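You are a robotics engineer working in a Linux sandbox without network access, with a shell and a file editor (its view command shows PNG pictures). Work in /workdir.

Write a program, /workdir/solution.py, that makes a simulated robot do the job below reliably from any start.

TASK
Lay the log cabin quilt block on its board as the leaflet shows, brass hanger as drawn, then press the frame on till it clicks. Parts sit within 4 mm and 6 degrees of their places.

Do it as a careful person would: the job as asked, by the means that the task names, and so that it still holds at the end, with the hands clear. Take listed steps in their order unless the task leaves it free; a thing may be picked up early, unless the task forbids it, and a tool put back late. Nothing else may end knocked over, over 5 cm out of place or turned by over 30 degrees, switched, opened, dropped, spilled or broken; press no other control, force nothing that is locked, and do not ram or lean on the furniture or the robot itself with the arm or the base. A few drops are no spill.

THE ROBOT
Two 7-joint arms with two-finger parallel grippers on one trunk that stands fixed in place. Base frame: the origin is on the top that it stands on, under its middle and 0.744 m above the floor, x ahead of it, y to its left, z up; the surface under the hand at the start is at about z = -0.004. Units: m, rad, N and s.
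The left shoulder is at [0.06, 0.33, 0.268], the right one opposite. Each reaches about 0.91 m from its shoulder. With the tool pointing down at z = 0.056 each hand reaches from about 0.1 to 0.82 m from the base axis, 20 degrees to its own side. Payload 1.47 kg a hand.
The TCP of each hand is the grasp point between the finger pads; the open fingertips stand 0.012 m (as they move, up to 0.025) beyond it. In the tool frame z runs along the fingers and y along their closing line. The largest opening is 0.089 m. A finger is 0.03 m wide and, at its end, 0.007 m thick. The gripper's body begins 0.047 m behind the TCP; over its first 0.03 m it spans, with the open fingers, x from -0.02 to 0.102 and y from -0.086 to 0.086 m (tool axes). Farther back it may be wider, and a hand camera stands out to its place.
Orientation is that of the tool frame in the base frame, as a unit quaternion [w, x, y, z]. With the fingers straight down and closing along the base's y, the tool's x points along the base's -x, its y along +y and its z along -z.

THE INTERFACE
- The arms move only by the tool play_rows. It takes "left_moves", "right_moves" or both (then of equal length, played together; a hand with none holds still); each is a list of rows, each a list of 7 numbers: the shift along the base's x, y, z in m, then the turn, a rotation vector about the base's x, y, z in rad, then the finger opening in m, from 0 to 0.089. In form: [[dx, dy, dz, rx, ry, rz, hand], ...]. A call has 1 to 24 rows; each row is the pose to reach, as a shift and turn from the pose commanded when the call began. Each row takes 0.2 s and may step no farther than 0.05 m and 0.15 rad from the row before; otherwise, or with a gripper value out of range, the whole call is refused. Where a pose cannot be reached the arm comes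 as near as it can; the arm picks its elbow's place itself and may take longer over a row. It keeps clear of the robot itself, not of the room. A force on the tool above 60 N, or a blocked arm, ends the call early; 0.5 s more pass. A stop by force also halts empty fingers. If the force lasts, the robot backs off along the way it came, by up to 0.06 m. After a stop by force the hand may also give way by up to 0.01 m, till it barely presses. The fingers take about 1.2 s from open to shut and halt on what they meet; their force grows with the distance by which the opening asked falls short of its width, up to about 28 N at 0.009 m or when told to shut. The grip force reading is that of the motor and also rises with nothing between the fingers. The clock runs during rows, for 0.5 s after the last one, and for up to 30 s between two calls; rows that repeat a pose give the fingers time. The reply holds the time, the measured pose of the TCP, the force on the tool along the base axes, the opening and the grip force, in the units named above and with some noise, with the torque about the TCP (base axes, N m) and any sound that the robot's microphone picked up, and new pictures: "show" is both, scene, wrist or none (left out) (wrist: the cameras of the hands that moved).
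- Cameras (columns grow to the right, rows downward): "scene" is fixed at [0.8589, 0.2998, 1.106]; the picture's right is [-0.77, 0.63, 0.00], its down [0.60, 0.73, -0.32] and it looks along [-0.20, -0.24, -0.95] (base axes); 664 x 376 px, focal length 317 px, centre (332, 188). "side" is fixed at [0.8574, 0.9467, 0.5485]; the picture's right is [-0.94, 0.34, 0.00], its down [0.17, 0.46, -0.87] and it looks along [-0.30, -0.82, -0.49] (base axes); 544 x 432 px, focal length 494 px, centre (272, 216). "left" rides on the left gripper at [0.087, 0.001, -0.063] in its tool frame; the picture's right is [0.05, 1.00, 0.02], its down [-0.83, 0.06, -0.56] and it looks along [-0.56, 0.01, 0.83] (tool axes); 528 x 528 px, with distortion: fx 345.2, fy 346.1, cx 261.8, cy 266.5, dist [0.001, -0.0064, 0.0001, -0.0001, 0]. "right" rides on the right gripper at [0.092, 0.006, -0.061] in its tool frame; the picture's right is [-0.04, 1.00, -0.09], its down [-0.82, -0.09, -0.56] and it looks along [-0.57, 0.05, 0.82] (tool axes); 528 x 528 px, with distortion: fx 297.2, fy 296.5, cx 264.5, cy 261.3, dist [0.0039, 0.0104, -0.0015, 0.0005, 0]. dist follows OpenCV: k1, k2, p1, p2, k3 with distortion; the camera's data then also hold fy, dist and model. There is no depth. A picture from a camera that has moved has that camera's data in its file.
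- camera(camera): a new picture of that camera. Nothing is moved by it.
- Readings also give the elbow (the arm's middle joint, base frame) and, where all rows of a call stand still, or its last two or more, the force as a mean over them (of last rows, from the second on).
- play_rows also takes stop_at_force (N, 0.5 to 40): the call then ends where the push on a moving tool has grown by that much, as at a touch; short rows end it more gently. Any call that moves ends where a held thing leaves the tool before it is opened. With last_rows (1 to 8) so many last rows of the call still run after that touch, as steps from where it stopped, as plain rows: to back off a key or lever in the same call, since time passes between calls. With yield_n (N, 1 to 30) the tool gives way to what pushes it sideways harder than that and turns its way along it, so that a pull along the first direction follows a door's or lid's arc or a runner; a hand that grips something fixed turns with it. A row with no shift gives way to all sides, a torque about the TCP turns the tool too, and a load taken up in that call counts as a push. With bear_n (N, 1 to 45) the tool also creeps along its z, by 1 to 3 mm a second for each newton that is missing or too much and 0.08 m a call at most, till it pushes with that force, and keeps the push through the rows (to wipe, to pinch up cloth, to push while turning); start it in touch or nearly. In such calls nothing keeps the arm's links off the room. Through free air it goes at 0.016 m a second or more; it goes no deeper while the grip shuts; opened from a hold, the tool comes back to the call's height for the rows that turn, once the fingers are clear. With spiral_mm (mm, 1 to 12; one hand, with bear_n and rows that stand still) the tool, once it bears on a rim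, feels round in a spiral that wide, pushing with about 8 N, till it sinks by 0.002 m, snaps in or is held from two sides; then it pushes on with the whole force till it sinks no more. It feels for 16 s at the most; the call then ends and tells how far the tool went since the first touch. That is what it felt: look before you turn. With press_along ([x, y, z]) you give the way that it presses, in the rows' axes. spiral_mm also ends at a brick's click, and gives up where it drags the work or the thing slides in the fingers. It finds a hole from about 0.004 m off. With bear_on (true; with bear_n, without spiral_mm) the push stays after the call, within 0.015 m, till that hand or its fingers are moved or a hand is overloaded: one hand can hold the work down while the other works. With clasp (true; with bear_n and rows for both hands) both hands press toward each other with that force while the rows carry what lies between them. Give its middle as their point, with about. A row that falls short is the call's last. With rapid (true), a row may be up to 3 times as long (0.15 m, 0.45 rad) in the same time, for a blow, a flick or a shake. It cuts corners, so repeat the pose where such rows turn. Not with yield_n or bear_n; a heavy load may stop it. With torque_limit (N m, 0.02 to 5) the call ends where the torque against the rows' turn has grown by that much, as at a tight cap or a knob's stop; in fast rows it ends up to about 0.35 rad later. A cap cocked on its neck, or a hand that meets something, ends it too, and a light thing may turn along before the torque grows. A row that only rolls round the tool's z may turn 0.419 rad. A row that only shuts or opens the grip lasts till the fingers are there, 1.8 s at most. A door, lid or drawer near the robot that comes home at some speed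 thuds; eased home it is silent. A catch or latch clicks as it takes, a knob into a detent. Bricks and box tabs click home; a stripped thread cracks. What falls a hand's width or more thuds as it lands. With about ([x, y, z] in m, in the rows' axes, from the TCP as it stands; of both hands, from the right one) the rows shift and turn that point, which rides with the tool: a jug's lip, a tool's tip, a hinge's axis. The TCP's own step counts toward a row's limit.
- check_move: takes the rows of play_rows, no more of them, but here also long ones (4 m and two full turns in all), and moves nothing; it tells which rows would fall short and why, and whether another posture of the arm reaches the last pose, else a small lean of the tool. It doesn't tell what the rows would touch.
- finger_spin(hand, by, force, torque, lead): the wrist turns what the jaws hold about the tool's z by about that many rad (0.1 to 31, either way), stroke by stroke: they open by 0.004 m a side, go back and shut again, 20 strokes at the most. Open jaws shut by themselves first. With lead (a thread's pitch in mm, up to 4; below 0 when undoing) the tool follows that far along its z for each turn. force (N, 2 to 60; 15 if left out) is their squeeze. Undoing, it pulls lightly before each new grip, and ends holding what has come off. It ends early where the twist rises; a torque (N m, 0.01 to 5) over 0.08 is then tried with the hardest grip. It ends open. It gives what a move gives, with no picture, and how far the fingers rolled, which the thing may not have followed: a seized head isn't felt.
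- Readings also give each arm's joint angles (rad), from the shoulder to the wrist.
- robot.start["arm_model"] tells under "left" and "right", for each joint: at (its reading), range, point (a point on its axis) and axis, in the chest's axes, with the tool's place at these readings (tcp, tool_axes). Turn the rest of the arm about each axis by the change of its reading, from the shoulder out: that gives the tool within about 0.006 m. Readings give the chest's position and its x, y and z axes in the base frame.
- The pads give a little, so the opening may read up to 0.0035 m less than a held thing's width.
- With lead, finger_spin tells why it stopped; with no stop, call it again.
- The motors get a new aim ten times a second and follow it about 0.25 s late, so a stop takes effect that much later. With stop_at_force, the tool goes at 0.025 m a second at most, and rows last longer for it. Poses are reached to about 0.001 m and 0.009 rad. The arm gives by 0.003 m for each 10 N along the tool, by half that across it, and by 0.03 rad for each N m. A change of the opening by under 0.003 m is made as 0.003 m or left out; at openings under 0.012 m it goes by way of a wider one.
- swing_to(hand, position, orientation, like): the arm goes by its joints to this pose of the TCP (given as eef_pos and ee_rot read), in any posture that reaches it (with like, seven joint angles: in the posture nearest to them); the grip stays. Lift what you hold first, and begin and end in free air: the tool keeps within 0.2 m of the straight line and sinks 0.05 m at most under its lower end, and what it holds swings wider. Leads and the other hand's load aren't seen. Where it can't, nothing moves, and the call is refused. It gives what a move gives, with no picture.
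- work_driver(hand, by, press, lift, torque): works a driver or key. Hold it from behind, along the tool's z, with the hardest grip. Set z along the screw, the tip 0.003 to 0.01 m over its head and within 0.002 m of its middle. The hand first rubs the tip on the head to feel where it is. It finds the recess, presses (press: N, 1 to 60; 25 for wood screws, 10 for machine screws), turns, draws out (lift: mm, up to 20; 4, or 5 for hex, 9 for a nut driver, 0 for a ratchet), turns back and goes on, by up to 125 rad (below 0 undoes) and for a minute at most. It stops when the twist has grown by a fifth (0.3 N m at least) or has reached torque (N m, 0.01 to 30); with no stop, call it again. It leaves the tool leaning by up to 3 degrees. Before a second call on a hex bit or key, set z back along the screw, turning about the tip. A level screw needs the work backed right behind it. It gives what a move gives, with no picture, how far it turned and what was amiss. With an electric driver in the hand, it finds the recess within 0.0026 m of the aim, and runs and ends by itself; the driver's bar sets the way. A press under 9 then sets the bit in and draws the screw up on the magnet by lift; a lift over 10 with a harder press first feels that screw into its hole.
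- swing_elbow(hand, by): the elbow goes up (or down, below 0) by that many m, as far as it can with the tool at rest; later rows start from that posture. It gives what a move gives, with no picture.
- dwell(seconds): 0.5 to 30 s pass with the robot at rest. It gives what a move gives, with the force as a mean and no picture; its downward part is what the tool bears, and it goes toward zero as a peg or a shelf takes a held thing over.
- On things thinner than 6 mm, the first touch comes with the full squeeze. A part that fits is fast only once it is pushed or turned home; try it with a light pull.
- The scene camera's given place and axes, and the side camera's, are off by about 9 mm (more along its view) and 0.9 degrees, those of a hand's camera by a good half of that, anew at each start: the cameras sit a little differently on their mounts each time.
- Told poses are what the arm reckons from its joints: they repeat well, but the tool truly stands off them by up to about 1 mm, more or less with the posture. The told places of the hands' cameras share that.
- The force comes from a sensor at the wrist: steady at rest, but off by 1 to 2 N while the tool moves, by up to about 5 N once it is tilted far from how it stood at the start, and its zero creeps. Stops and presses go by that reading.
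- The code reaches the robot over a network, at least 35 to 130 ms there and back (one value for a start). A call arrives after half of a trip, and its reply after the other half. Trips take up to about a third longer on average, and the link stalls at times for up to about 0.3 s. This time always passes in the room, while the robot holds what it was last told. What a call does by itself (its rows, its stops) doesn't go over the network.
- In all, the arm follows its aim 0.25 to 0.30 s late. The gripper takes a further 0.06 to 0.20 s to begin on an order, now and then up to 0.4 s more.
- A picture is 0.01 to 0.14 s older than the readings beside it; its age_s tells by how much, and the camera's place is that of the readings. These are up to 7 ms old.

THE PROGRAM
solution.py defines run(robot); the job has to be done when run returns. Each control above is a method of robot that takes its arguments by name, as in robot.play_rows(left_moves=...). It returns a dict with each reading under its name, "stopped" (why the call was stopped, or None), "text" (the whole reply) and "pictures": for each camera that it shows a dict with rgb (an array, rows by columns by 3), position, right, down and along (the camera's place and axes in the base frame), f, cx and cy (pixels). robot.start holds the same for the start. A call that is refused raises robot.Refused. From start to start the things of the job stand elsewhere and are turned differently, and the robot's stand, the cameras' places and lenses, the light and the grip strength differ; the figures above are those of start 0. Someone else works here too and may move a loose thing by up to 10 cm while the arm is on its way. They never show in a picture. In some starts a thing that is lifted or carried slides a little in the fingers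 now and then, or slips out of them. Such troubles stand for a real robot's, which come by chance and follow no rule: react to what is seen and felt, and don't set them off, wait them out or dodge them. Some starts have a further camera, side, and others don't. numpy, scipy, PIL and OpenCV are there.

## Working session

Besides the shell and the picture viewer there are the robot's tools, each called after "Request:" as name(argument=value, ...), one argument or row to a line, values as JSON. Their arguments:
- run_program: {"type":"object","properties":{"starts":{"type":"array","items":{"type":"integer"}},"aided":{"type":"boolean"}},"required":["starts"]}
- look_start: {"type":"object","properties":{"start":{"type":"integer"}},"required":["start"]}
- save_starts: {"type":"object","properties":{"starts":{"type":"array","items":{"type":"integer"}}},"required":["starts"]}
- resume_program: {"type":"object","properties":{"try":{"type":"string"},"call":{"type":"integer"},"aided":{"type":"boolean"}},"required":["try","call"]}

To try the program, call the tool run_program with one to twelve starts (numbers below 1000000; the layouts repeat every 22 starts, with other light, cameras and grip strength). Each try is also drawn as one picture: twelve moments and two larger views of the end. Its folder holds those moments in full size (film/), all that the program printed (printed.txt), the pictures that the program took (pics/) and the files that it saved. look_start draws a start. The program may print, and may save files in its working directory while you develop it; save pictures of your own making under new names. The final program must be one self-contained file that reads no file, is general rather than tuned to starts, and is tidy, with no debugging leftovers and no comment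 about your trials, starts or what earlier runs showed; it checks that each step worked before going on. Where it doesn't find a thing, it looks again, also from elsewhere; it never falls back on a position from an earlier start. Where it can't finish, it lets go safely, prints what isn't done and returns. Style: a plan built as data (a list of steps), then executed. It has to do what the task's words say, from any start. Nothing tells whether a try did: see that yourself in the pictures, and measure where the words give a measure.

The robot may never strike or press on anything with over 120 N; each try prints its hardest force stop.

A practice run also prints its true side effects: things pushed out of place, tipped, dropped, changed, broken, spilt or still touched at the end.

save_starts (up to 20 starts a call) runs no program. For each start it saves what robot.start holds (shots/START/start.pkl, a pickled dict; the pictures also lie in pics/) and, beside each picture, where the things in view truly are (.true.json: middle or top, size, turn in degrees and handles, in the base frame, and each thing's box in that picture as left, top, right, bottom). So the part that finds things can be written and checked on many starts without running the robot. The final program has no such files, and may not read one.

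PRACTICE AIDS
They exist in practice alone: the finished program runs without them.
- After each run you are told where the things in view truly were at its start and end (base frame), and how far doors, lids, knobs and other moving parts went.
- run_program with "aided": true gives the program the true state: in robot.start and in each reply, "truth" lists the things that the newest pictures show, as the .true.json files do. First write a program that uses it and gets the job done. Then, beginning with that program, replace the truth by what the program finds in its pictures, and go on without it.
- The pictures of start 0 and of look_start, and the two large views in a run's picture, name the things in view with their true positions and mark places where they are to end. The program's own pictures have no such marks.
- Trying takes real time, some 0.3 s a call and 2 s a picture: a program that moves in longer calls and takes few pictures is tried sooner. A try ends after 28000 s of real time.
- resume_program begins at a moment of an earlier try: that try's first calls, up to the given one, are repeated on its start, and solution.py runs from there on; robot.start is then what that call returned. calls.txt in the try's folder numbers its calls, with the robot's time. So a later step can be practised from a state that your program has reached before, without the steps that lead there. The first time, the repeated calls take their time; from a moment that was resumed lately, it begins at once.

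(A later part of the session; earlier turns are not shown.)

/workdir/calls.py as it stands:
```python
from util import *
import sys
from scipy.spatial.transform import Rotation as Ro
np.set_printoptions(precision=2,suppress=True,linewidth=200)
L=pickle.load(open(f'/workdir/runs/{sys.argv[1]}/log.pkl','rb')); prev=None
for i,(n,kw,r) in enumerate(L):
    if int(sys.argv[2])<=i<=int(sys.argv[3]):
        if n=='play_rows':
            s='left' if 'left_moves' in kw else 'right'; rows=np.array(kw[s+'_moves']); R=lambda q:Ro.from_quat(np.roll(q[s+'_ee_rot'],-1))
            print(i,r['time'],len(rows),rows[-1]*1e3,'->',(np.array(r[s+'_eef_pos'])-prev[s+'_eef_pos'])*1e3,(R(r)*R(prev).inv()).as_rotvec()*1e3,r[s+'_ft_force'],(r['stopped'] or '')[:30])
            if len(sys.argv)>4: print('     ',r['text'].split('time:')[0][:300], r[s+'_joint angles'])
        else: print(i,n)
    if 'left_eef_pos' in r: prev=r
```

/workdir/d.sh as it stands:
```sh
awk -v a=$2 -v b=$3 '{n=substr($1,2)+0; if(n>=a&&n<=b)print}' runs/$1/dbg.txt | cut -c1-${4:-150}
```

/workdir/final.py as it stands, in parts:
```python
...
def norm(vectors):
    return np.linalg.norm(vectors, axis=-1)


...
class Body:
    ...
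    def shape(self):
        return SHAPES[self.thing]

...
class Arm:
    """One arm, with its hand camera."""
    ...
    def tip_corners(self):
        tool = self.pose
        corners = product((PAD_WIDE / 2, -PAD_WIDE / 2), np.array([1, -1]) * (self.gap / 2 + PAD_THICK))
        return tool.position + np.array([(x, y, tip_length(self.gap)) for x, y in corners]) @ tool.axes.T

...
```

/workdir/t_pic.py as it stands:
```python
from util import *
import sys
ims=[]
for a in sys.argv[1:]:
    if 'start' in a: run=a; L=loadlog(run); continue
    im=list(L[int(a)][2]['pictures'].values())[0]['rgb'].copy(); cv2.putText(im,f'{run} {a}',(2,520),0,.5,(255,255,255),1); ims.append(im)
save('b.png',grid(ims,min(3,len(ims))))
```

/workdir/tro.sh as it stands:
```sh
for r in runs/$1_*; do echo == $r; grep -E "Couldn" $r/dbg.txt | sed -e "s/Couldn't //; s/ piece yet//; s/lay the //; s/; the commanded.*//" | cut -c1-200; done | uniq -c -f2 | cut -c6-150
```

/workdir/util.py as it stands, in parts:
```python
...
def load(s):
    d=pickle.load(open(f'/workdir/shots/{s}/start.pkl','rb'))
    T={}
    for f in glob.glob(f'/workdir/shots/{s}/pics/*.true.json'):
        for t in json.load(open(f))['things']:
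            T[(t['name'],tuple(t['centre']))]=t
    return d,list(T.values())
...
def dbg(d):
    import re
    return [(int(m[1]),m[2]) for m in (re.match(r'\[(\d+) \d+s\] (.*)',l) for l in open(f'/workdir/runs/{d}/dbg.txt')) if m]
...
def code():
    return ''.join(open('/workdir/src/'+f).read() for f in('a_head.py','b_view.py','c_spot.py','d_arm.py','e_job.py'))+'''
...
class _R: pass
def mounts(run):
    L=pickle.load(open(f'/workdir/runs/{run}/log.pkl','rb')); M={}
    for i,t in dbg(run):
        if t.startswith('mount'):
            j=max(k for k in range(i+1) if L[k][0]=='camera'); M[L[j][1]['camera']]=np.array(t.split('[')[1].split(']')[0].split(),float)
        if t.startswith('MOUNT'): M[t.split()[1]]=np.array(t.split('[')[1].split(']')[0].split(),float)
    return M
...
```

Request:
run_program(
  starts=[22,23,24,25,26,27,28,29],
  aided=true,
)

```text
start 22: the program ran to its end; ended at 1209 s after 785 calls; force stops 0; side effects: none; picture: runs/030_start22/film.png
truly, at the start (base frame, m): hearth square middle [0.629, -0.373, 0.009], turned 26.0 degrees; quilt strip middle [0.536, 0.537, 0.005], turned -121.0 degrees; quilt strip middle [0.636, 0.264, 0.008], turned 119.0 degrees; quilt strip middle [0.522, -0.21, 0.009], turned -82.0 degrees; quilt strip middle [0.683, -0.257, 0.009], turned -101.0 degrees; quilt strip middle [0.457, -0.383, 0.009], turned 87.0 degrees; quilt strip middle [0.695, -0.376, 0.009], turned -68.0 degrees; quilt strip middle [0.447, -0.23, 0.009], turned 99.0 degrees; quilt strip middle [0.523, -0.334, 0.009], turned -88.0 degrees; quilt strip middle [0.633, 0.384, 0.008], turned -83.0 degrees; quilt strip middle [0.628, -0.253, 0.009], turned -88.0 degrees; quilt strip middle [0.587, 0.298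, 0.008], turned -97.0 degrees; quilt strip middle [0.562, -0.308, 0.009], turned -91.0 degrees; block frame middle [0.444, 0.367, 0.012], turned -94.0 degrees; leaflet middle [0.25, -0.281, 0.129], turned 99.0 degrees; backing board middle [0.501, 0.002, 0.007], turned 93.0 degrees
truly, at the end (base frame, m): hearth square middle [0.513, 0.003, 0.017], turned 4.0 degrees; quilt strip middle [0.51, 0.035, 0.017], turned -176.0 degrees; quilt strip middle [0.48, 0.012, 0.017], turned 94.0 degrees; quilt strip middle [0.507, -0.031, 0.017], turned -176.0 degrees; quilt strip middle [0.546, 0.005, 0.017], turned -86.0 degrees; quilt strip middle [0.51, 0.056, 0.017], turned -176.0 degrees; quilt strip middle [0.459, 0.01, 0.017], turned 94.0 degrees; quilt strip middle [0.508, -0.051, 0.017], turned 4.0 degrees; quilt strip middle [0.567, 0.007, 0.017], turned 94.0 degrees; quilt strip middle [0.509, 0.077, 0.017], turned 4.0 degrees; quilt strip middle [0.439, 0.008, 0.017], turned -86.0 degrees; quilt strip middle [0.508, -0.072, 0.017], turned -176.0 degrees; quilt strip middle [0.588, 0.008, 0.017], turned -86.0 degrees; block frame middle [0.514, 0.003, 0.021], turned -86.0 degrees; yellow t-shirt middle [0.191, 0.472, 0.028], its own corners (two of the hem, then the upper outer ends) [[0.27, 0.484, -0.002], [0.199, 0.468, -0.002], [0.133, 0.565, -0.003], [0.253, 0.4, -0.003]], the middle of its top edge [0.106, 0.486, 0.001], 20% lying open
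MB 318 real 1460 5 [785 1208s] The block is laid and the frame has clicked on.

start 23: the program ran to its end; ended at 1231 s after 781 calls; force stops 0; side effects: none; picture: runs/030_start23/film.png
truly, at the start (base frame, m): hearth square middle [0.64, -0.298, 0.011], turned 132.0 degrees; quilt strip middle [0.614, 0.565, 0.007], turned 12.0 degrees; quilt strip middle [0.496, -0.156, 0.011], turned 75.0 degrees; quilt strip middle [0.698, 0.315, 0.011], turned 98.0 degrees; quilt strip middle [0.648, -0.186, 0.011], turned 94.0 degrees; quilt strip middle [0.448, -0.29, 0.011], turned -81.0 degrees; quilt strip middle [0.701, -0.402, 0.007], turned -174.0 degrees; quilt strip middle [0.448, -0.173, 0.011], turned -87.0 degrees; quilt strip middle [0.506, -0.297, 0.011], turned -78.0 degrees; quilt strip middle [0.696, 0.432, 0.011], turned -95.0 degrees; quilt strip middle [0.652, 0.347, 0.011], turned -91.0 degrees; quilt strip middle [0.596, -0.199, 0.011], turned 90.0 degrees; quilt strip middle [0.551, -0.222, 0.011], turned -81.0 degrees; block frame middle [0.517, 0.391, 0.014], turned -91.0 degrees; leaflet middle [0.226, -0.301, 0.131], turned 86.0 degrees; strip tray middle [0.548, -0.238, 0.004], turned 91.0 degrees
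truly, at the end (base frame, m): hearth square middle [0.599, 0.052, 0.02], turned 85.0 degrees; quilt strip middle [0.602, 0.085, 0.02], turned -5.0 degrees; quilt strip middle [0.566, 0.065, 0.02], turned 85.0 degrees; quilt strip middle [0.586, 0.02, 0.02], turned 175.0 degrees; quilt strip middle [0.631, 0.049, 0.02], turned -95.0 degrees; quilt strip middle [0.603, 0.106, 0.02], turned 175.0 degrees; quilt strip middle [0.545, 0.067, 0.02], turned -95.0 degrees; quilt strip middle [0.583, -0.001, 0.02], turned 175.0 degrees; quilt strip middle [0.652, 0.047, 0.02], turned -95.0 degrees; quilt strip middle [0.606, 0.127, 0.02], turned 175.0 degrees; quilt strip middle [0.524, 0.069, 0.02], turned 85.0 degrees; quilt strip middle [0.58, -0.022, 0.02], turned -5.0 degrees; quilt strip middle [0.673, 0.045, 0.02], turned -95.0 degrees; block frame middle [0.598, 0.052, 0.023], turned -95.0 degrees; yellow t-shirt middle [0.26, 0.535, 0.03], its own corners (two of the hem, then the upper outer ends) [[0.339, 0.539, 0.0], [0.267, 0.531, -0.001], [0.213, 0.635, -0.001], [0.313, 0.458, -0.001]], the middle of its top edge [0.177, 0.56, 0.003], 20% lying open
MB 318 real 1436 0 [781 1231s] The block is laid and the frame has clicked on.

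start 24: the program ran to its end; ended at 1245 s after 804 calls; force stops 0; side effects: none; picture: runs/030_start24/film.png
truly, at the start (base frame, m): hearth square middle [0.59, -0.272, 0.004], turned -17.0 degrees; quilt strip middle [0.637, 0.519, 0.004], turned 137.0 degrees; quilt strip middle [0.49, -0.103, 0.004], turned -157.0 degrees; quilt strip middle [0.709, 0.371, 0.004], turned -68.0 degrees; quilt strip middle [0.676, -0.122, 0.004], turned 116.0 degrees; quilt strip middle [0.424, -0.276, 0.004], turned 109.0 degrees; quilt strip middle [0.425, -0.114, 0.004], turned -81.0 degrees; quilt strip middle [0.656, -0.263, 0.004], turned -40.0 degrees; quilt strip middle [0.69, 0.519, 0.004], turned 97.0 degrees; quilt strip middle [0.473, -0.239, 0.004], turned 124.0 degrees; quilt strip middle [0.598, -0.146, 0.004], turned -76.0 degrees; quilt strip middle [0.647, 0.419, 0.004], turned -89.0 degrees; quilt strip middle [0.543, -0.205, 0.004], turned -87.0 degrees; block frame middle [0.51, 0.418, 0.007], turned -78.0 degrees; leaflet middle [0.24, -0.171, 0.126], turned 91.0 degrees; backing board middle [0.569, 0.117, 0.002], turned 130.0 degrees
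truly, at the end (base frame, m): hearth square middle [0.575, 0.126, 0.012], turned 41.0 degrees; quilt strip middle [0.556, 0.147, 0.012], turned -139.0 degrees; quilt strip middle [0.548, 0.114, 0.012], turned 131.0 degrees; quilt strip middle [0.587, 0.098, 0.012], turned 41.0 degrees; quilt strip middle [0.597, 0.145, 0.012], turned 131.0 degrees; quilt strip middle [0.545, 0.161, 0.012], turned -139.0 degrees; quilt strip middle [0.534, 0.102, 0.012], turned -49.0 degrees; quilt strip middle [0.6, 0.085, 0.012], turned 41.0 degrees; quilt strip middle [0.612, 0.156, 0.012], turned -49.0 degrees; quilt strip middle [0.533, 0.175, 0.012], turned -139.0 degrees; quilt strip middle [0.52, 0.09, 0.012], turned -49.0 degrees; quilt strip middle [0.611, 0.071, 0.012], turned -139.0 degrees; quilt strip middle [0.625, 0.168, 0.012], turned 131.0 degrees; block frame middle [0.576, 0.126, 0.015], turned -49.0 degrees; yellow t-shirt middle [0.269, 0.606, 0.025], its own corners (two of the hem, then the upper outer ends) [[0.348, 0.606, -0.006], [0.276, 0.602, -0.006], [0.225, 0.707, -0.006], [0.319, 0.526, -0.006]], the middle of its top edge [0.186, 0.633, -0.002], 20% lying open
MB 319 real 1449 1 [804 1245s] The block is laid and the frame has clicked on.

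start 25: the program ran to its end; ended at 715 s after 439 calls; force stops 0; side effects: none; picture: runs/030_start25/film.png
truly, at the start (base frame, m): hearth square middle [0.665, -0.192, 0.005], turned -160.0 degrees; quilt strip middle [0.581, 0.695, 0.0], turned 164.0 degrees; quilt strip middle [0.524, -0.085, 0.005], turned 131.0 degrees; quilt strip middle [0.635, 0.446, 0.004], turned 75.0 degrees; quilt strip middle [0.517, -0.236, 0.005], turned -69.0 degrees; quilt strip middle [0.674, -0.052, 0.005], turned 77.0 degrees; quilt strip middle [0.462, -0.091, 0.005], turned -86.0 degrees; quilt strip middle [0.725, -0.175, 0.005], turned -71.0 degrees; quilt strip middle [0.624, 0.562, 0.004], turned -88.0 degrees; quilt strip middle [0.547, -0.193, 0.005], turned -58.0 degrees; quilt strip middle [0.623, -0.087, 0.005], turned -75.0 degrees; quilt strip middle [0.581, 0.462, 0.004], turned -80.0 degrees; quilt strip middle [0.588, -0.124, 0.005], turned -67.0 degrees; block frame middle [0.449, 0.479, 0.008], turned -80.0 degrees; leaflet middle [0.24, -0.147, 0.125], turned 89.0 degrees; strip tray middle [0.585, -0.141, -0.001], turned 105.0 degrees
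truly, at the end (base frame, m): hearth square middle [0.665, -0.192, 0.005], turned -160.0 degrees; quilt strip middle [0.581, 0.695, 0.0], turned 164.0 degrees; quilt strip middle [0.524, -0.085, 0.005], turned 131.0 degrees; quilt strip middle [0.625, 0.442, 0.004], turned 75.0 degrees; quilt strip middle [0.517, -0.236, 0.005], turned -69.0 degrees; quilt strip middle [0.674, -0.052, 0.005], turned 77.0 degrees; quilt strip middle [0.462, -0.091, 0.005], turned -86.0 degrees; quilt strip middle [0.725, -0.175, 0.005], turned -71.0 degrees; quilt strip middle [0.616, 0.558, 0.004], turned -89.0 degrees; quilt strip middle [0.547, -0.193, 0.005], turned -58.0 degrees; quilt strip middle [0.623, -0.087, 0.005], turned -75.0 degrees; quilt strip middle [0.557, 0.457, 0.004], turned -81.0 degrees; quilt strip middle [0.663, 0.161, 0.013], turned 72.0 degrees; block frame middle [0.439, 0.478, 0.008], turned -81.0 degrees; yellow t-shirt middle [0.188, 0.618, 0.024], its own corners (two of the hem, then the upper outer ends) [[0.266, 0.631, -0.006], [0.195, 0.615, -0.006], [0.129, 0.711, -0.007], [0.25, 0.548, -0.007]], the middle of its top edge [0.102, 0.632, -0.003], 20% lying open
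MB 319 real 840 12 [439 715s] Not done: lay the purple 7 x 1 piece; lay the yellow 7 x 1

start 26: the program ran to its end; ended at 1186 s after 770 calls; force stops 0; side effects: none; picture: runs/030_start26/film.png
truly, at the start (base frame, m): hearth square middle [0.614, -0.399, 0.008], turned 162.0 degrees; quilt strip middle [0.593, 0.54, 0.004], turned -170.0 degrees; quilt strip middle [0.521, -0.213, 0.008], turned 119.0 degrees; quilt strip middle [0.651, 0.257, 0.008], turned 77.0 degrees; quilt strip middle [0.449, -0.381, 0.008], turned -63.0 degrees; quilt strip middle [0.682, -0.257, 0.008], turned -126.0 degrees; quilt strip middle [0.456, -0.229, 0.008], turned 103.0 degrees; quilt strip middle [0.672, -0.389, 0.008], turned -111.0 degrees; quilt strip middle [0.508, -0.333, 0.008], turned 77.0 degrees; quilt strip middle [0.624, 0.414, 0.008], turned -96.0 degrees; quilt strip middle [0.617, -0.277, 0.008], turned -99.0 degrees; quilt strip middle [0.571, 0.321, 0.008], turned -97.0 degrees; quilt strip middle [0.569, -0.28, 0.008], turned -90.0 degrees; block frame middle [0.449, 0.341, 0.011], turned -96.0 degrees; leaflet middle [0.235, -0.33, 0.129], turned 99.0 degrees; strip tray middle [0.563, -0.3, 0.002], turned 84.0 degrees
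truly, at the end (base frame, m): hearth square middle [0.53, 0.023, 0.016], turned -124.0 degrees; quilt strip middle [0.546, 0.047, 0.016], turned 146.0 degrees; quilt strip middle [0.509, 0.046, 0.016], turned -124.0 degrees; quilt strip middle [0.505, 0.002, 0.016], turned -34.0 degrees; quilt strip middle [0.554, 0.006, 0.016], turned 56.0 degrees; quilt strip middle [0.556, 0.063, 0.016], turned 146.0 degrees; quilt strip middle [0.493, 0.057, 0.016], turned -124.0 degrees; quilt strip middle [0.494, -0.014, 0.016], turned 146.0 degrees; quilt strip middle [0.57, -0.005, 0.016], turned 56.0 degrees; quilt strip middle [0.567, 0.079, 0.016], turned 146.0 degrees; quilt strip middle [0.477, 0.068, 0.016], turned -124.0 degrees; quilt strip middle [0.482, -0.029, 0.016], turned 146.0 degrees; quilt strip middle [0.586, -0.016, 0.016], turned -124.0 degrees; block frame middle [0.529, 0.022, 0.019], turned -124.0 degrees; yellow t-shirt middle [0.189, 0.467, 0.028], its own corners (two of the hem, then the upper outer ends) [[0.267, 0.48, -0.002], [0.196, 0.464, -0.002], [0.13, 0.56, -0.003], [0.251, 0.396, -0.003]], the middle of its top edge [0.103, 0.48, 0.001], 20% lying open
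MB 321 real 1464 5 [770 1186s] The block is laid and the frame has clicked on.

start 27: the program ran to its end; ended at 1298 s after 856 calls; force stops 0; side effects: none; picture: runs/030_start27/film.png
truly, at the start (base frame, m): hearth square middle [0.56, -0.402, 0.009], turned -102.0 degrees; quilt strip middle [0.619, 0.418, 0.009], turned -62.0 degrees; quilt strip middle [0.456, -0.232, 0.009], turned 16.0 degrees; quilt strip middle [0.679, 0.254, 0.009], turned 83.0 degrees; quilt strip middle [0.596, -0.25, 0.009], turned 86.0 degrees; quilt strip middle [0.393, -0.356, 0.009], turned 96.0 degrees; quilt strip middle [0.61, -0.355, 0.009], turned -81.0 degrees; quilt strip middle [0.388, -0.239, 0.014], turned 100.0 degrees; quilt strip middle [0.456, -0.357, 0.009], turned 96.0 degrees; quilt strip middle [0.69, 0.387, 0.009], turned 73.0 degrees; quilt strip middle [0.631, 0.305, 0.009], turned -91.0 degrees; quilt strip middle [0.556, -0.25, 0.009], turned 92.0 degrees; quilt strip middle [0.514, -0.347, 0.009], turned 88.0 degrees; block frame middle [0.493, 0.318, 0.013], turned -96.0 degrees; leaflet middle [0.223, -0.327, 0.13], turned 85.0 degrees; strip tray middle [0.51, -0.301, 0.003], turned 89.0 degrees
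truly, at the end (base frame, m): hearth square middle [0.559, -0.402, 0.009], turned -102.0 degrees; quilt strip middle [0.593, 0.406, 0.009], turned -63.0 degrees; quilt strip middle [0.517, 0.048, 0.017], turned 41.0 degrees; quilt strip middle [0.502, 0.007, 0.017], turned -49.0 degrees; quilt strip middle [0.549, -0.003, 0.017], turned 41.0 degrees; quilt strip middle [0.567, 0.052, 0.017], turned 131.0 degrees; quilt strip middle [0.504, 0.063, 0.017], turned 41.0 degrees; quilt strip middle [0.487, -0.005, 0.017], turned -49.0 degrees; quilt strip middle [0.563, -0.017, 0.017], turned -139.0 degrees; quilt strip middle [0.582, 0.065, 0.017], turned -49.0 degrees; quilt strip middle [0.492, 0.078, 0.017], turned 41.0 degrees; quilt strip middle [0.472, -0.017, 0.017], turned -49.0 degrees; quilt strip middle [0.575, -0.031, 0.017], turned 41.0 degrees; block frame middle [0.482, 0.31, 0.013], turned -94.0 degrees; yellow t-shirt middle [0.256, 0.495, 0.029], its own corners (two of the hem, then the upper outer ends) [[0.335, 0.493, -0.001], [0.263, 0.491, -0.001], [0.215, 0.598, -0.001], [0.304, 0.414, -0.001]], the middle of its top edge [0.174, 0.525, 0.003], 20% lying open
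MB 320 real 1549 12 [856 1298s] Not done: lay the cream 2 x 1 piece; lay the red 2 x 2 pie

start 28: the program ran to its end; ended at 1282 s after 818 calls; force stops 0; side effects: none; picture: runs/030_start28/film.png
truly, at the start (base frame, m): hearth square middle [0.566, -0.338, 0.007], turned -48.0 degrees; quilt strip middle [0.587, 0.587, 0.004], turned -87.0 degrees; quilt strip middle [0.493, -0.137, 0.007], turned 110.0 degrees; quilt strip middle [0.736, 0.304, 0.008], turned -102.0 degrees; quilt strip middle [0.424, -0.311, 0.007], turned 68.0 degrees; quilt strip middle [0.621, -0.172, 0.007], turned -83.0 degrees; quilt strip middle [0.636, -0.312, 0.007], turned -83.0 degrees; quilt strip middle [0.433, -0.142, 0.007], turned -97.0 degrees; quilt strip middle [0.478, -0.264, 0.007], turned -75.0 degrees; quilt strip middle [0.714, 0.419, 0.008], turned 81.0 degrees; quilt strip middle [0.584, -0.176, 0.007], turned -90.0 degrees; quilt strip middle [0.67, 0.358, 0.008], turned -99.0 degrees; quilt strip middle [0.531, -0.232, 0.007], turned 85.0 degrees; block frame middle [0.527, 0.402, 0.011], turned 175.0 degrees; leaflet middle [0.233, -0.241, 0.128], turned 85.0 degrees; strip tray middle [0.531, -0.232, 0.001], turned 87.0 degrees
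truly, at the end (base frame, m): 
MB 317 real 1543 5 [818 1282s] The block is laid and the frame has clicked on.

start 29: the program ran to its end; ended at 1170 s after 732 calls; force stops 0; side effects: none; picture: runs/030_start29/film.png
truly, at the start (base frame, m): hearth square middle [0.603, -0.382, 0.012], turned 99.0 degrees; quilt strip middle [0.586, 0.43, 0.012], turned 136.0 degrees; quilt strip middle [0.501, -0.196, 0.012], turned -93.0 degrees; quilt strip middle [0.625, 0.345, 0.012], turned 61.0 degrees; quilt strip middle [0.46, -0.337, 0.012], turned -99.0 degrees; quilt strip middle [0.68, -0.246, 0.012], turned -101.0 degrees; quilt strip middle [0.45, -0.212, 0.012], turned -88.0 degrees; quilt strip middle [0.672, -0.366, 0.012], turned 87.0 degrees; quilt strip middle [0.626, 0.504, 0.008], turned 180.0 degrees; quilt strip middle [0.511, -0.329, 0.012], turned -92.0 degrees; quilt strip middle [0.578, 0.319, 0.012], turned 87.0 degrees; quilt strip middle [0.607, -0.257, 0.012], turned -99.0 degrees; quilt strip middle [0.561, -0.318, 0.012], turned -98.0 degrees; block frame middle [0.443, 0.337, 0.015], turned -88.0 degrees; strip tray middle [0.561, -0.293, 0.005], turned 84.0 degrees; leaflet middle [0.256, -0.254, 0.132], turned 92.0 degrees
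truly, at the end (base frame, m): hearth square middle [0.581, -0.006, 0.021], turned 155.0 degrees; quilt strip middle [0.551, 0.007, 0.021], turned -116.0 degrees; quilt strip middle [0.557, -0.031, 0.021], turned 154.0 degrees; quilt strip middle [0.605, -0.03, 0.021], turned 64.0 degrees; quilt strip middle [0.595, 0.023, 0.021], turned 154.0 degrees; quilt strip middle [0.533, 0.017, 0.021], turned -116.0 degrees; quilt strip middle [0.548, -0.05, 0.021], turned 154.0 degrees; quilt strip middle [0.623, -0.039, 0.021], turned 64.0 degrees; quilt strip middle [0.604, 0.041, 0.021], turned 154.0 degrees; quilt strip middle [0.514, 0.026, 0.021], turned -116.0 degrees; quilt strip middle [0.539, -0.069, 0.021], turned -26.0 degrees; quilt strip middle [0.642, -0.048, 0.021], turned -116.0 degrees; quilt strip middle [0.613, 0.06, 0.021], turned 154.0 degrees; block frame middle [0.58, -0.007, 0.024], turned -116.0 degrees; yellow t-shirt middle [0.195, 0.467, 0.031], its own corners (two of the hem, then the upper outer ends) [[0.274, 0.477, 0.001], [0.202, 0.464, 0.001], [0.14, 0.562, 0.001], [0.255, 0.394, 0.001]], the middle of its top edge [0.11, 0.484, 0.005], 20% lying open
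MB 323 real 1412 3 [732 1170s] The block is laid and the frame has clicked on.
```

```bash
cd /workdir && sh tro.sh 030; sh d.sh 030_start25 76 190 130 | cut -d' ' -f1,3- | head -60; ls runs/030_start28 | grep -v ck
```

```text
 1 == runs/030_start22
 1 [72 148s] purple 8 x 1: it isn't under the fingers
 1 [132 239s] purple 7 x 1: it slid in the fingers
 1 [200 347s] yellow 7 x 1: it slid in the fingers
 2 [390 625s] pink 5 x 1: the right arm didn't arrive (it fell short)
 2 == runs/030_start23
 1 [101 203s] purple 8 x 1: nothing was felt there
 1 == runs/030_start25
12 [152 275s] purple 7 x 1: the fingers had no room beside it
 1 == runs/030_start26
 2 [122 217s] purple 7 x 1: it slid in the fingers
 2 [288 472s] blue 6 x 1: it slid in the fingers
 1 [611 942s] cream 2 x 1: it slid in the fingers
 1 == runs/030_start27
12 [569 867s] cream 2 x 1: the fingers had no room beside it
 1 == runs/030_start28
 1 [71 144s] purple 8 x 1: it isn't under the fingers
 1 [210 346s] yellow 6 x 1: it slid in the fingers
 1 [310 499s] blue 5 x 1: the right arm didn't arrive (stopped in row 8 (right hand): the held thing left the tool
 1 [391 646s] blue 5 x 1: it slid in the fingers
 1 [574 908s] teal 3 x 1: the board isn't where it was
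 1 == runs/030_start29
 1 [321 516s] pink 5 x 1: it slid in the fingers
 1 [461 730s] teal 3 x 1: it slid in the fingers
 1 [528 839s] cream 3 x 1: the board isn't where it was
[77    gap 0.0204 0.0201 7.3
[78    held 0.81 [ 0.0659 -0.4984  0.0114] [ 0.     -0.0002 -0.0011] [-0.2594  0.5121 25.8359]
[82    put [0.4817 0.0471 0.0084]
[92    close left 1.0 [ 0.4792  0.048  -0.0006] [-2.5107  0.9196 -1.1987]
[96    top 1.06 0.0
[99    hover 0.83 2.83 [-0.7714  0.6622  0.    ] -0.0056
[102    gap 0.0204 0.0201 7.6
[103    held 0.78 [ 0.2636 -0.1912  0.8264] [-0.     -0.0054  0.0017] [ 0.0821  0.1965 24.73  ]
[106      slip [0 0] 0.95 0.95
[106    board [0.59] [0.8568 1.8603] 0.0011
[108      slip [0 0] 0.95 0.95
[108    board [0.55] [-0.4594 -0.0054] 0.0044
[111    pushed [-0.7 -1.7  0.6] 0.57
[113    down 1.22 [0.3 0.5 0.6] [0.03 0.   0.02] -0.04
[120    felt -0.09
[126    board [0.78, 0.78] [ 1.1651 -1.5342] -0.0022
[126    laid 0.72 [-0.3907 -0.0708] 0.0006
[126      fabric 1.2
[126 LAY purple 7 x 1 piece
[130    close left 1.0 [ 0.5804  0.4632 -0.0019] [-0.548   3.0591 -2.7606]
[135    top 6.05 3.72
[138    hover 0.72 2.64 [0.8876 0.1699 0.    ] -0.005
[145    room True
[152 Couldn't lay the purple 7 x 1 piece yet: the fingers had no room beside it
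[153 LAY purple 7 x 1 piece
[155    close left 1.0 [0.5805 0.4623 0.0038] [-0.4059  2.0852 -0.3542]
[159    top 0.37 3.74
[162    hover 0.67 2.58 [0.0459 0.4186 0.    ] 0.0022
[169    room True
[176 Couldn't lay the purple 7 x 1 piece yet: the fingers had no room beside it
[177 LAY purple 7 x 1 piece
[179    close left 1.0 [0.5788 0.4613 0.0054] [-1.7982 -0.8635  1.2536]
[183    top -1.39 3.6
[186    hover 0.67 2.61 [ 0.9809 -0.1769  0.    ] -0.0031
calls.txt
dbg.txt
film
film.png
fits.pkl
log.pkl
pics
printed.txt
solution.py
```

```bash
cd /workdir && python calls.py 030_start25 139 152 | cut -c1-170; sh d.sh 030_start27 545 595 130 | cut -d' ' -f1,3-; python calls.py 030_start27 556 569 | cut -c1-170; python t_pic.py 030_start25 130 138 186 030_start27 $(sh d.sh 030_start27 540 600 | grep -E "close|hover" | cut -c2-4 | sed -n '1p;2p;4p')
```

```text
139 258.6 2 [-0.33  0.87 -0.    0.    0.   -5.02 26.14] -> [ 0.7  0.8 -0.2] [-0.    0.    2.82] [-0.2, 0.3, -0.1] 
140 260.0 4 [  0.     0.   -15.5    0.     0.     0.    26.14] -> [-1.   1.  -8.5] [-0.24  2.82 -0.  ] [-0.5, 0.1, 0.6] stopped in row 4 (left hand): 
141 260.9 1 [ 0.    0.   38.22  0.    0.    0.   26.14] -> [-0.2 -1.1 37.6] [ 0.24 -2.82  0.  ] [0.0, 0.1, -0.1] 
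142 261.7 1 [-18.81  -3.14   0.     0.     0.     0.    26.14] -> [-18.6  -3.4   0.7] [ 1.29  1.52 -2.82] [-0.2, 0.2, 0.2] 
143 263.5 3 [0. 0. 0. 0. 0. 0. 0.] -> [0.1 0.2 0. ] [0. 0. 0.] [0.3, 0.3, 0.1] 
144 264.3 1 [  0.   0. -30.   0.   0.   0.   0.] -> [  0.9   0.5 -29.8] [-1.29 -1.52  2.82] [-0.1, 0.3, 0.0] 
145 265.4 4 [  0.   0. -16.   0.   0.   0.   0.] -> [-0.4  0.1 -2.2] [ 1.29  1.52 -2.82] [0.2, 0.1, 0.2] stopped in row 2 (left hand): 
146 266.2 1 [ 0.  0. 32.  0.  0.  0.  0.] -> [-0.6 -0.6 31.3] [0. 0. 0.] [-0.1, 0.1, -0.2] 
147 267.1 1 [18.81  3.14  0.    0.    0.   -0.    0.  ] -> [19.5  4.   0.8] [-0.    0.    2.82] [0.2, 0.2, 0.1] 
148 268.0 1 [  0.   0. -30.   0.   0.   0.   0.] -> [  0.1  -0.5 -30.4] [-1.29 -1.53 -2.82] [-0.1, 0.1, -0.1] 
149 269.4 4 [  0.   0. -16.   0.   0.   0.   0.] -> [-0.5 -0.4 -7.8] [1.29 1.53 0.  ] [-0.1, 0.1, 0.4] stopped in row 4 (left hand): 
150 270.6 3 [ 0.  0. -2.  0.  0.  0.  0.] -> [0.4 0.  0.1] [-0.    0.    2.82] [-1.4, -0.2, 4.4] 
151 273.7 12 [10.85  1.81  0.    0.    0.    0.    0.  ] -> [10.8  2.7  0.2] [ 0.24 -2.82  0.  ] [-0.6, 0.3, 4.0] 
152 274.6 1 [ 0.  0. 20.  0.  0.  0.  0.] -> [-0.3 -0.2 17.5] [-1.52  1.29 -2.82] [0.1, 0.3, -0.1] 
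[548    close left 1.0 [0.6186 0.419  0.0074] [ 0.2489  1.692  -2.694 ]
[552    top 2.12 3.74
[555    hover 0.72 2.26 [-0.103   0.2508  0.    ] 0.0063
[562    room False
[569 Couldn't lay the cream 2 x 1 piece yet: the fingers had no room beside it
[570 LAY cream 2 x 1 piece
[572    close left 1.0 [0.6177 0.4188 0.0067] [-1.2866  0.6209 -2.7886]
[576    top 2.69 3.64
[579    hover 0.72 2.14 [-0.4888  0.3069  0.    ] 0.0046
[586    room False
[593 Couldn't lay the cream 2 x 1 piece yet: the fingers had no room beside it
[594 LAY cream 2 x 1 piece
556 850.4 2 [ 0.17  0.2   0.    0.    0.    6.34 24.9 ] -> [0. 0. 0.] [-0.01  0.    8.92] [0.9, -0.6, -0.6] 
557 851.8 4 [  0.    0.  -15.5   0.    0.    0.   24.9] -> [ 0.2  0.2 -9.1] [-0.7   2.74 -0.  ] [0.3, -0.6, 0.4] stopped in row 4 (left hand): 
558 852.6 1 [ 0.    0.   39.11  0.    0.    0.   24.9 ] -> [-0.6 -0.4 38.8] [ 0.7  -2.74  0.  ] [0.3, -1.0, -1.0] 
559 853.6 1 [16.22  8.8   0.    0.    0.    0.   24.9 ] -> [17.   8.8  0.8] [0. 0. 0.] [0.4, -0.9, -0.4] 
560 855.2 3 [0. 0. 0. 0. 0. 0. 0.] -> [ 0.   0.4 -0.3] [0. 0. 0.] [0.6, -0.8, -0.4] 
561 856.0 1 [  0.   0. -30.   0.   0.   0.   0.] -> [  0.2  -0.1 -29.9] [0. 0. 0.] [0.5, -0.6, -0.4] 
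562 857.5 4 [  0.   0. -16.   0.   0.   0.   0.] -> [ -0.5   0.1 -16.3] [0. 0. 0.] [0.9, -0.6, 0.3] 
563 858.5 2 [ 0.  0. 46.  0.  0.  0.  0.] -> [-0.1  0.  45.9] [-0.7   2.74 -0.  ] [1.0, -0.7, -1.0] 
564 859.3 1 [-16.22  -8.8    0.     0.     0.     0.     0.  ] -> [-15.9  -9.1   0. ] [ 0.7  -2.74  0.  ] [0.6, -0.5, -0.7] 
565 860.2 1 [  0.   0. -30.   0.   0.   0.   0.] -> [  0.5  -0.2 -29.9] [-0.7   2.74 -0.  ] [0.8, -1.1, -0.6] 
566 861.6 4 [  0.   0. -16.   0.   0.   0.   0.] -> [ 0.1  0.3 -8.3] [0. 0. 0.] [0.5, -0.8, 0.2] stopped in row 4 (left hand): 
567 862.9 3 [ 0.  0. -2.  0.  0.  0.  0.] -> [ 0.2  0.  -0.1] [ 0.7  -2.74  0.  ] [0.6, -1.4, 3.0] 
568 865.9 12 [9.67 5.25 0.   0.   0.   0.   0.  ] -> [9.9 4.8 0.8] [ 1.72 -1.02  0.  ] [0.2, -0.9, 4.6] 
569 866.9 1 [ 0.  0. 20.  0.  0.  0.  0.] -> [-1.  0. 17.] [-2.42  3.77 -0.  ] [0.8, -0.9, -0.1] 
```

View /workdir/v/b.png

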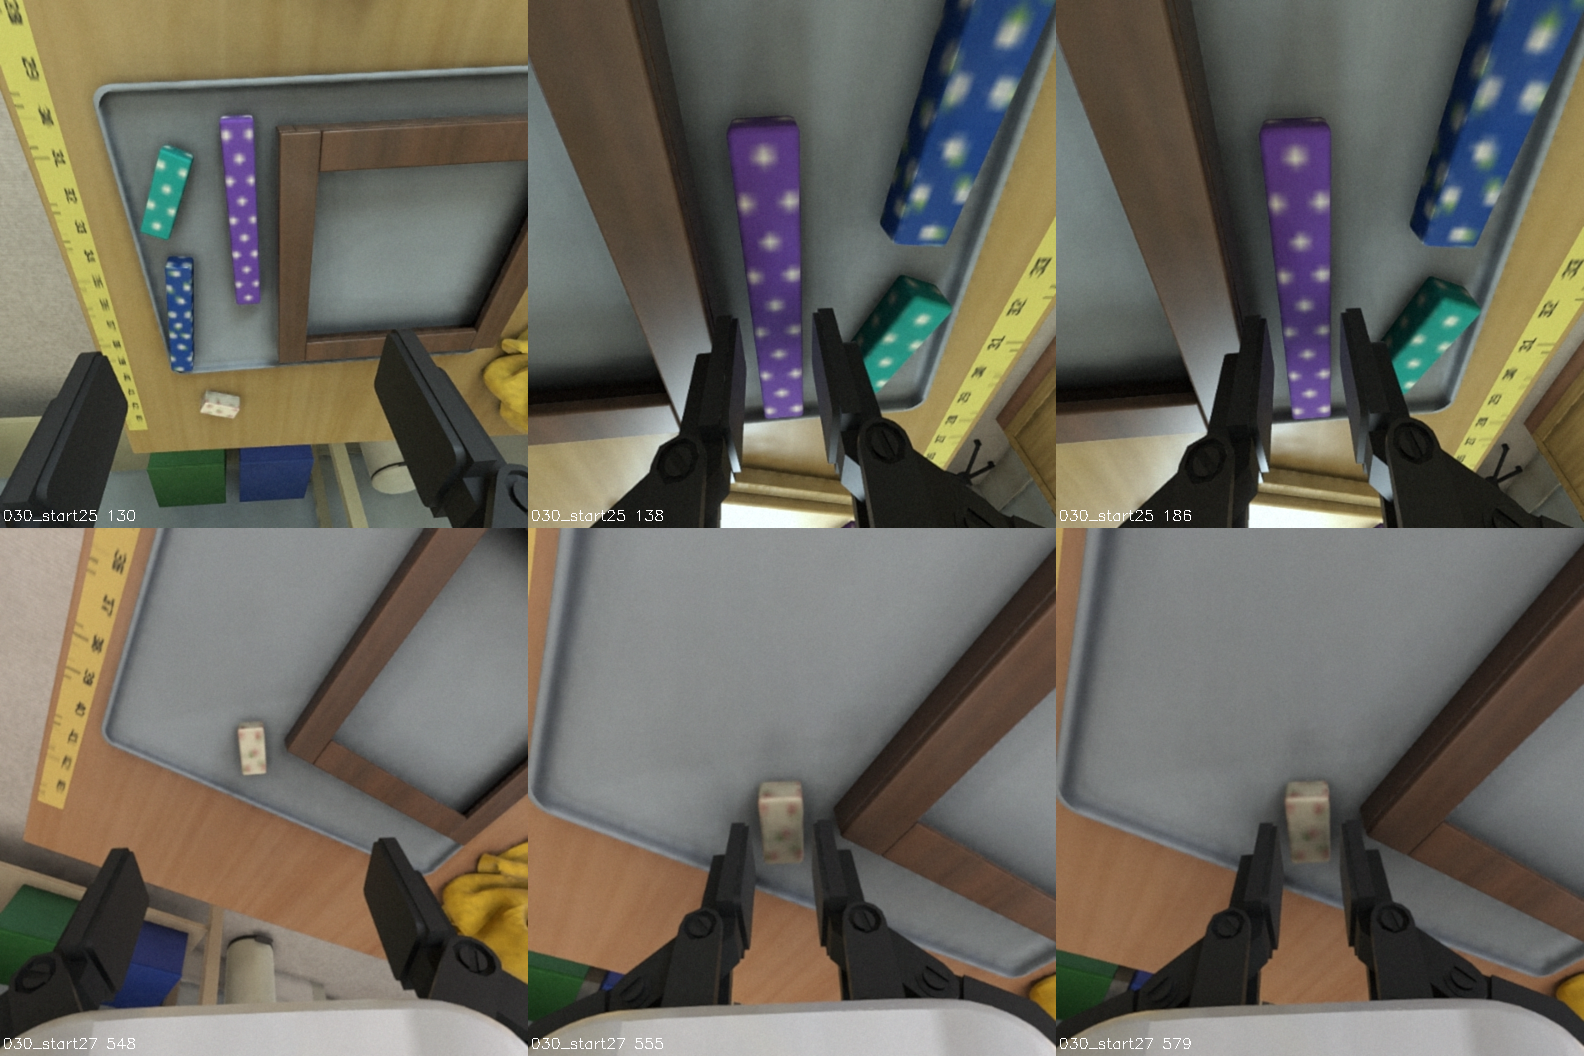

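```bash
cd /workdir && cat > t_pick.py <<'E'
from util import *
import sys,re
exec(code())
for run in sys.argv[1:]:
    run=run.split('/')[-1]; L=pickle.load(open(f'runs/{run}/log.pkl','rb')); print(run,{k:(v*1e3).round(1) for k,v in mounts(run).items()}); o={'left':[],'right':[]}
    for i,t in dbg(run):
        if t.strip().startswith('hover') and i+2<len(L) and 'stop_at_force' in L[i+2][1]:
            s=L[i][1]['camera']; r=_R(); r.start=L[0][2]; a=Arm(r,s); a.reply=L[i+2][2]; p=a.pose; tip=a.tip_corners().mean(0)
            T=min([t for t in L[i][2]['truth'] if t['name'] in('quilt strip','hearth square')],key=lambda t:norm(t['centre']-tip))
            if norm(T['centre']-tip)<.03: o[s].append(f"{(T['centre']-tip)@p.axes[:,1]*1e3:.1f}"+('!' if L[i+2][2]['stopped'] else ''))
    for s in o: print('  ',s,*o[s])
E
python t_pick.py runs/030_*; grep -E "cal|mount" runs/030_start25/dbg.txt runs/030_start27/dbg.txt | cut -d' ' -f3-; python - <<'E'
from util import *
L=pickle.load(open('runs/030_start27/log.pkl','rb'))
print(L[557][2]['text'][:700])
E
```

```text
030_start22 {'left': array([-1.5,  1.8, -1.1,  1.7,  0.8, 10.8]), 'right': array([-1.9, -4.5,  7. ,  0.6, -3.5, 12. ])}
   left -0.5 -0.9 0.6 1.2 0.4
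   right -0.1 -0.3 -0.4 0.5 -0.0 0.2 0.9 0.5 1.7 -1.1 -0.9 -0.6
030_start23 {'left': array([-3.7,  1.8, -3.3, -0.7, -0.2,  4.5]), 'right': array([-2.8,  0.9, -1.9,  1.7, -4.1, -9.3])}
   left -0.2 0.1 0.1 -0.2 0.9 -0.1 -0.2 -0.3 -0.3
   right 0.3 -0.2 -0.0 -1.3 -1.1 0.0 -0.9 -1.3
030_start24 {'left': array([10. , -1.4, -6.8, -1.9, -0.7,  4.5]), 'right': array([-3.3, -1.8,  3.1,  6. ,  5.7,  9.8])}
   left -0.3 -0.3 0.2 0.4 0.1 -0.3 -0.9 -0.7 0.1 -0.0 0.3
   right 0.3 -0.9 0.1 0.4 1.2 -0.3 -0.7
030_start25 {'left': array([ 6. ,  3.5,  7. ,  5. , -1.2,  5.7]), 'right': array([-5.2,  8.7, -5.8,  3.5, -1.6, -0.6])}
   left -0.7 0.7! 0.4! 0.3! -0.5! 0.2! -1.1! -0.3! 0.3! -0.6! -0.5! 0.4! -0.7!
   right -0.0
030_start26 {'left': array([ 8.4,  1.6,  1. ,  5.8,  0.3, -0.1]), 'right': array([ 1.9, -6.4, -0.7, -7. , -6.2,  3.4])}
   left 0.6 -0.2 0.5 -0.1 -0.0 1.6 0.9
   right -0.1 -0.0 -0.2 -0.8 0.4 0.8 0.3 0.1 0.5 0.1 -0.2
030_start27 {'left': array([  7. ,  -1.4,   5.7,   6.1,   4.3, -11.5]), 'right': array([-2.2, -1. ,  7. , -2.1,  0.8, -6.9])}
   left -0.2 0.2 -0.1 0.4! -0.1! -0.2! -0.4! 1.2! 0.7! 1.2! 0.3! -0.0! 0.2! 0.9! 1.1!
   right 0.3 -0.4 -0.2 -0.5 0.4 -0.2 -0.9 -0.6 -0.1 -0.6
030_start28 {'left': array([-1.4, 13.4, -1.9, -2.2,  3.3,  0.6]), 'right': array([-3.3,  3.8, -0.6,  2.9,  1. , -2.2])}
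   left -0.1 -1.0 -0.5 -3.4 -1.7 -0.0 1.0 0.1 0.2 -0.1
   right 0.4 0.4 -0.2 -0.0 0.2 0.6 0.4 -0.2 -0.2
030_start29 {'right': array([-12. ,  -7.1,  -4.2,   1.8,  -1.3,   2.1]), 'left': array([-12. ,  -7.8,  -4.9,   1.5,  -2.4,   6.3])}
   left 0.0 1.2 0.1 -0.2 0.8
   right -0.2 0.7 -0.2 0.6 0.1 0.2 0.2 0.4 0.4 0.9 0.1
cal [ 0.5855  0.1867 -0.0006] 1.025 0.96
cal [ 0.5855  0.1823 -0.0008] 1.025 0.98
cal [ 0.5927  0.1905 -0.0001] 1.015 0.93
cal [ 0.5977  0.1869 -0.0011] 1.025 1.0
cal [0.5978 0.1803 0.0004] 1.015 0.9
cal [0.5936 0.1754 0.0015] 1.015 1.0
mount [ 0.006   0.0035  0.007   0.005  -0.0012  0.0057] [ 0.5918  0.1836 -0.0078] 1.0293480638034556 0.23463721652752395
cal [ 0.5887  0.1776 -0.0077] 1.025 0.87
cal [ 0.5932  0.1765 -0.0077] 1.025 0.83
cal [ 0.5885  0.1829 -0.0074] 1.025 0.93
cal [ 0.5939  0.1872 -0.0073] 1.025 1.0
cal [ 0.5969  0.1859 -0.008 ] 1.025 0.95
cal [ 0.5993  0.1808 -0.0078] 1.025 0.82
mount [-0.0052  0.0087 -0.0058  0.0035 -0.0016 -0.0006] [ 0.5933  0.182  -0.0078] 1.0274037618251528 0.2974740383431209
cal [0.5248 0.0251 0.0006] 0.925 0.99
cal [ 0.5243  0.0212 -0.001 ] 0.916 0.95
cal [0.5384 0.0279 0.0007] 0.94 0.69
cal [ 0.5325  0.0215 -0.0006] 0.925 1.0
cal [0.5325 0.0092 0.0005] 0.95 0.6
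cal [ 0.5298  0.0116 -0.0004] 0.925 0.99
mount [ 0.007  -0.0014  0.0057  0.0061  0.0043 -0.0115] [ 0.5288  0.0207 -0.002 ] 0.9665144475790561 0.20922494107086387
cal [ 0.5301  0.0221 -0.0007] 0.94 0.95
cal [ 0.5298  0.0229 -0.0028] 0.94 0.96
cal [ 0.5302  0.0202 -0.0014] 0.925 0.94
cal [ 0.5288  0.0163 -0.001 ] 0.94 0.99
cal [ 0.5272  0.0189 -0.0021] 0.934 1.0
cal [ 0.5281  0.0192 -0.0011] 0.94 1.0
mount [-0.0022 -0.001   0.007  -0.0021  0.0008 -0.0069] [ 0.5288  0.0202 -0.002 ] 0.9643699267433619 0.18243407386194124
time: 851.8
left_eef_pos: [0.6191, 0.4187, 0.0404]
left_ee_rot: [0.001, 0.859, -0.511, 0.0]
left_ft_force: [0.3, -0.6, 0.4]
left_torque: [0.07, 0.13, -0.03]
left_finger_gap: 0.0252
left_finger_force: 0.0
left_joint angles: [-0.164, 0.567, 0.007, 1.831, -0.003, 0.745, -1.229]
left_elbow: [0.2592, 0.3629, 0.4871]
right_eef_pos: [0.3029, -0.7089, 0.38]
right_ee_rot: [-0.001, 0.97, -0.244, 0.002]
right_ft_force: [0.4, 0.0, 0.2]
right_torque: [-0.01, 0.04, 0.01]
right_finger_gap: 0.0885
right_finger_force: 0.1
right_joint angles: [-0.03, -0.14, -0.892, 1.696, -0.106, 1.531, -0.417]
right_elbow: [0.0509, -0.3707, 0.5631]
left joints allow a turn about the tool's z of: [2.443, -4.887]
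chest positio
```

```bash
cd /workdir && sh d.sh 030_start22 375 440 130 | cut -d' ' -f1,3- | grep -v -E "held|slip"; python calls.py 030_start22 389 390 v | cut -c1-420; ls runs/030_start28/film; cat runs/030_start28/printed.txt | cut -c1-200; python - <<'E'
import cv2
im=cv2.imread('/workdir/runs/030_start28/film.png'); print(im.shape); h=im.shape[0]
cv2.imwrite('/workdir/v/b.png',cv2.resize(im,None,fx=1400/im.shape[1],fy=1400/im.shape[1],interpolation=cv2.INTER_AREA))
E
```

```text
[377    gap 0.0208 0.0207 8.3
[381    board [1.0] [-0.2751 -0.7692] -0.0009
[383    board [0.97] [-0.1513  0.1801] 0.0015
[386    pushed [-0.1  2.5  2. ] 0.36
[388    down 6.27 [0.5 0.4 0. ] [ 0.   -0.06 -0.02] 0.13
[390 Couldn't lay the pink 5 x 1 piece yet: the right arm didn't arrive (it fell short)
[394    put [ 0.6957 -0.3769  0.0147]
[396 LAY pink 5 x 1 piece
[399    close right 1.0 [ 0.6952 -0.3773  0.0069] [-0.5139 -0.4408 -3.5581]
[403    top 2.15 4.81
[406    hover 0.5 1.8 [-0.522  -0.0413  0.    ] 0.0017
[409    gap 0.0208 0.0207 8.1
[413    board [1.0] [0.1764 0.1687] -0.0008
[415    board [0.77] [-0.1337 -0.0076] 0.0011
[418    pushed [-0.1  3.3 -0.1] 0.32
[420    down 7.11 [2.  1.4 0.6] [ 0.   -0.1   0.01] -0.49
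[422 Couldn't lay the pink 5 x 1 piece yet: the right arm didn't arrive (it fell short)
[426    put [ 0.6962 -0.3781  0.0139]
[428 LAY pink 5 x 1 piece
[431    close right 1.0 [ 0.6968 -0.3783  0.007 ] [ 0.5838 -0.2508 -2.6379]
[435    top 1.8 4.63
[438    hover 0.5 1.86 [-0.7316 -0.1078  0.    ] -0.0012
389 623.1 2 [ 0.    0.    1.   -0.   -0.   -0.   13.66] -> [-1.  -0.3  0.9] [0. 0. 0.] [-0.1, 0.5, 0.2] 
       [0.124, 0.536, 0.614, 1.981, -0.449, 0.764, -0.639]
390 625.0 6 [-5.49 -0.36  0.   -0.   -0.    0.   13.66] -> [-1.8 -0.4  3.1] [ 4.5  -6.92 -4.26] [4.6, 1.3, 2.5] 
       [0.119, 0.52, 0.618, 1.998, -0.445, 0.752, -0.632]
00_0s.png
01_34s.png
02_83s.png
03_152s.png
04_213s.png
05_297s.png
06_456s.png
07_632s.png
08_778s.png
09_914s.png
10_1129s.png
11_1282s.png
MB 317 real 1543 5 [818 1282s] The block is laid and the frame has clicked on.
(1000, 1280, 3)
```

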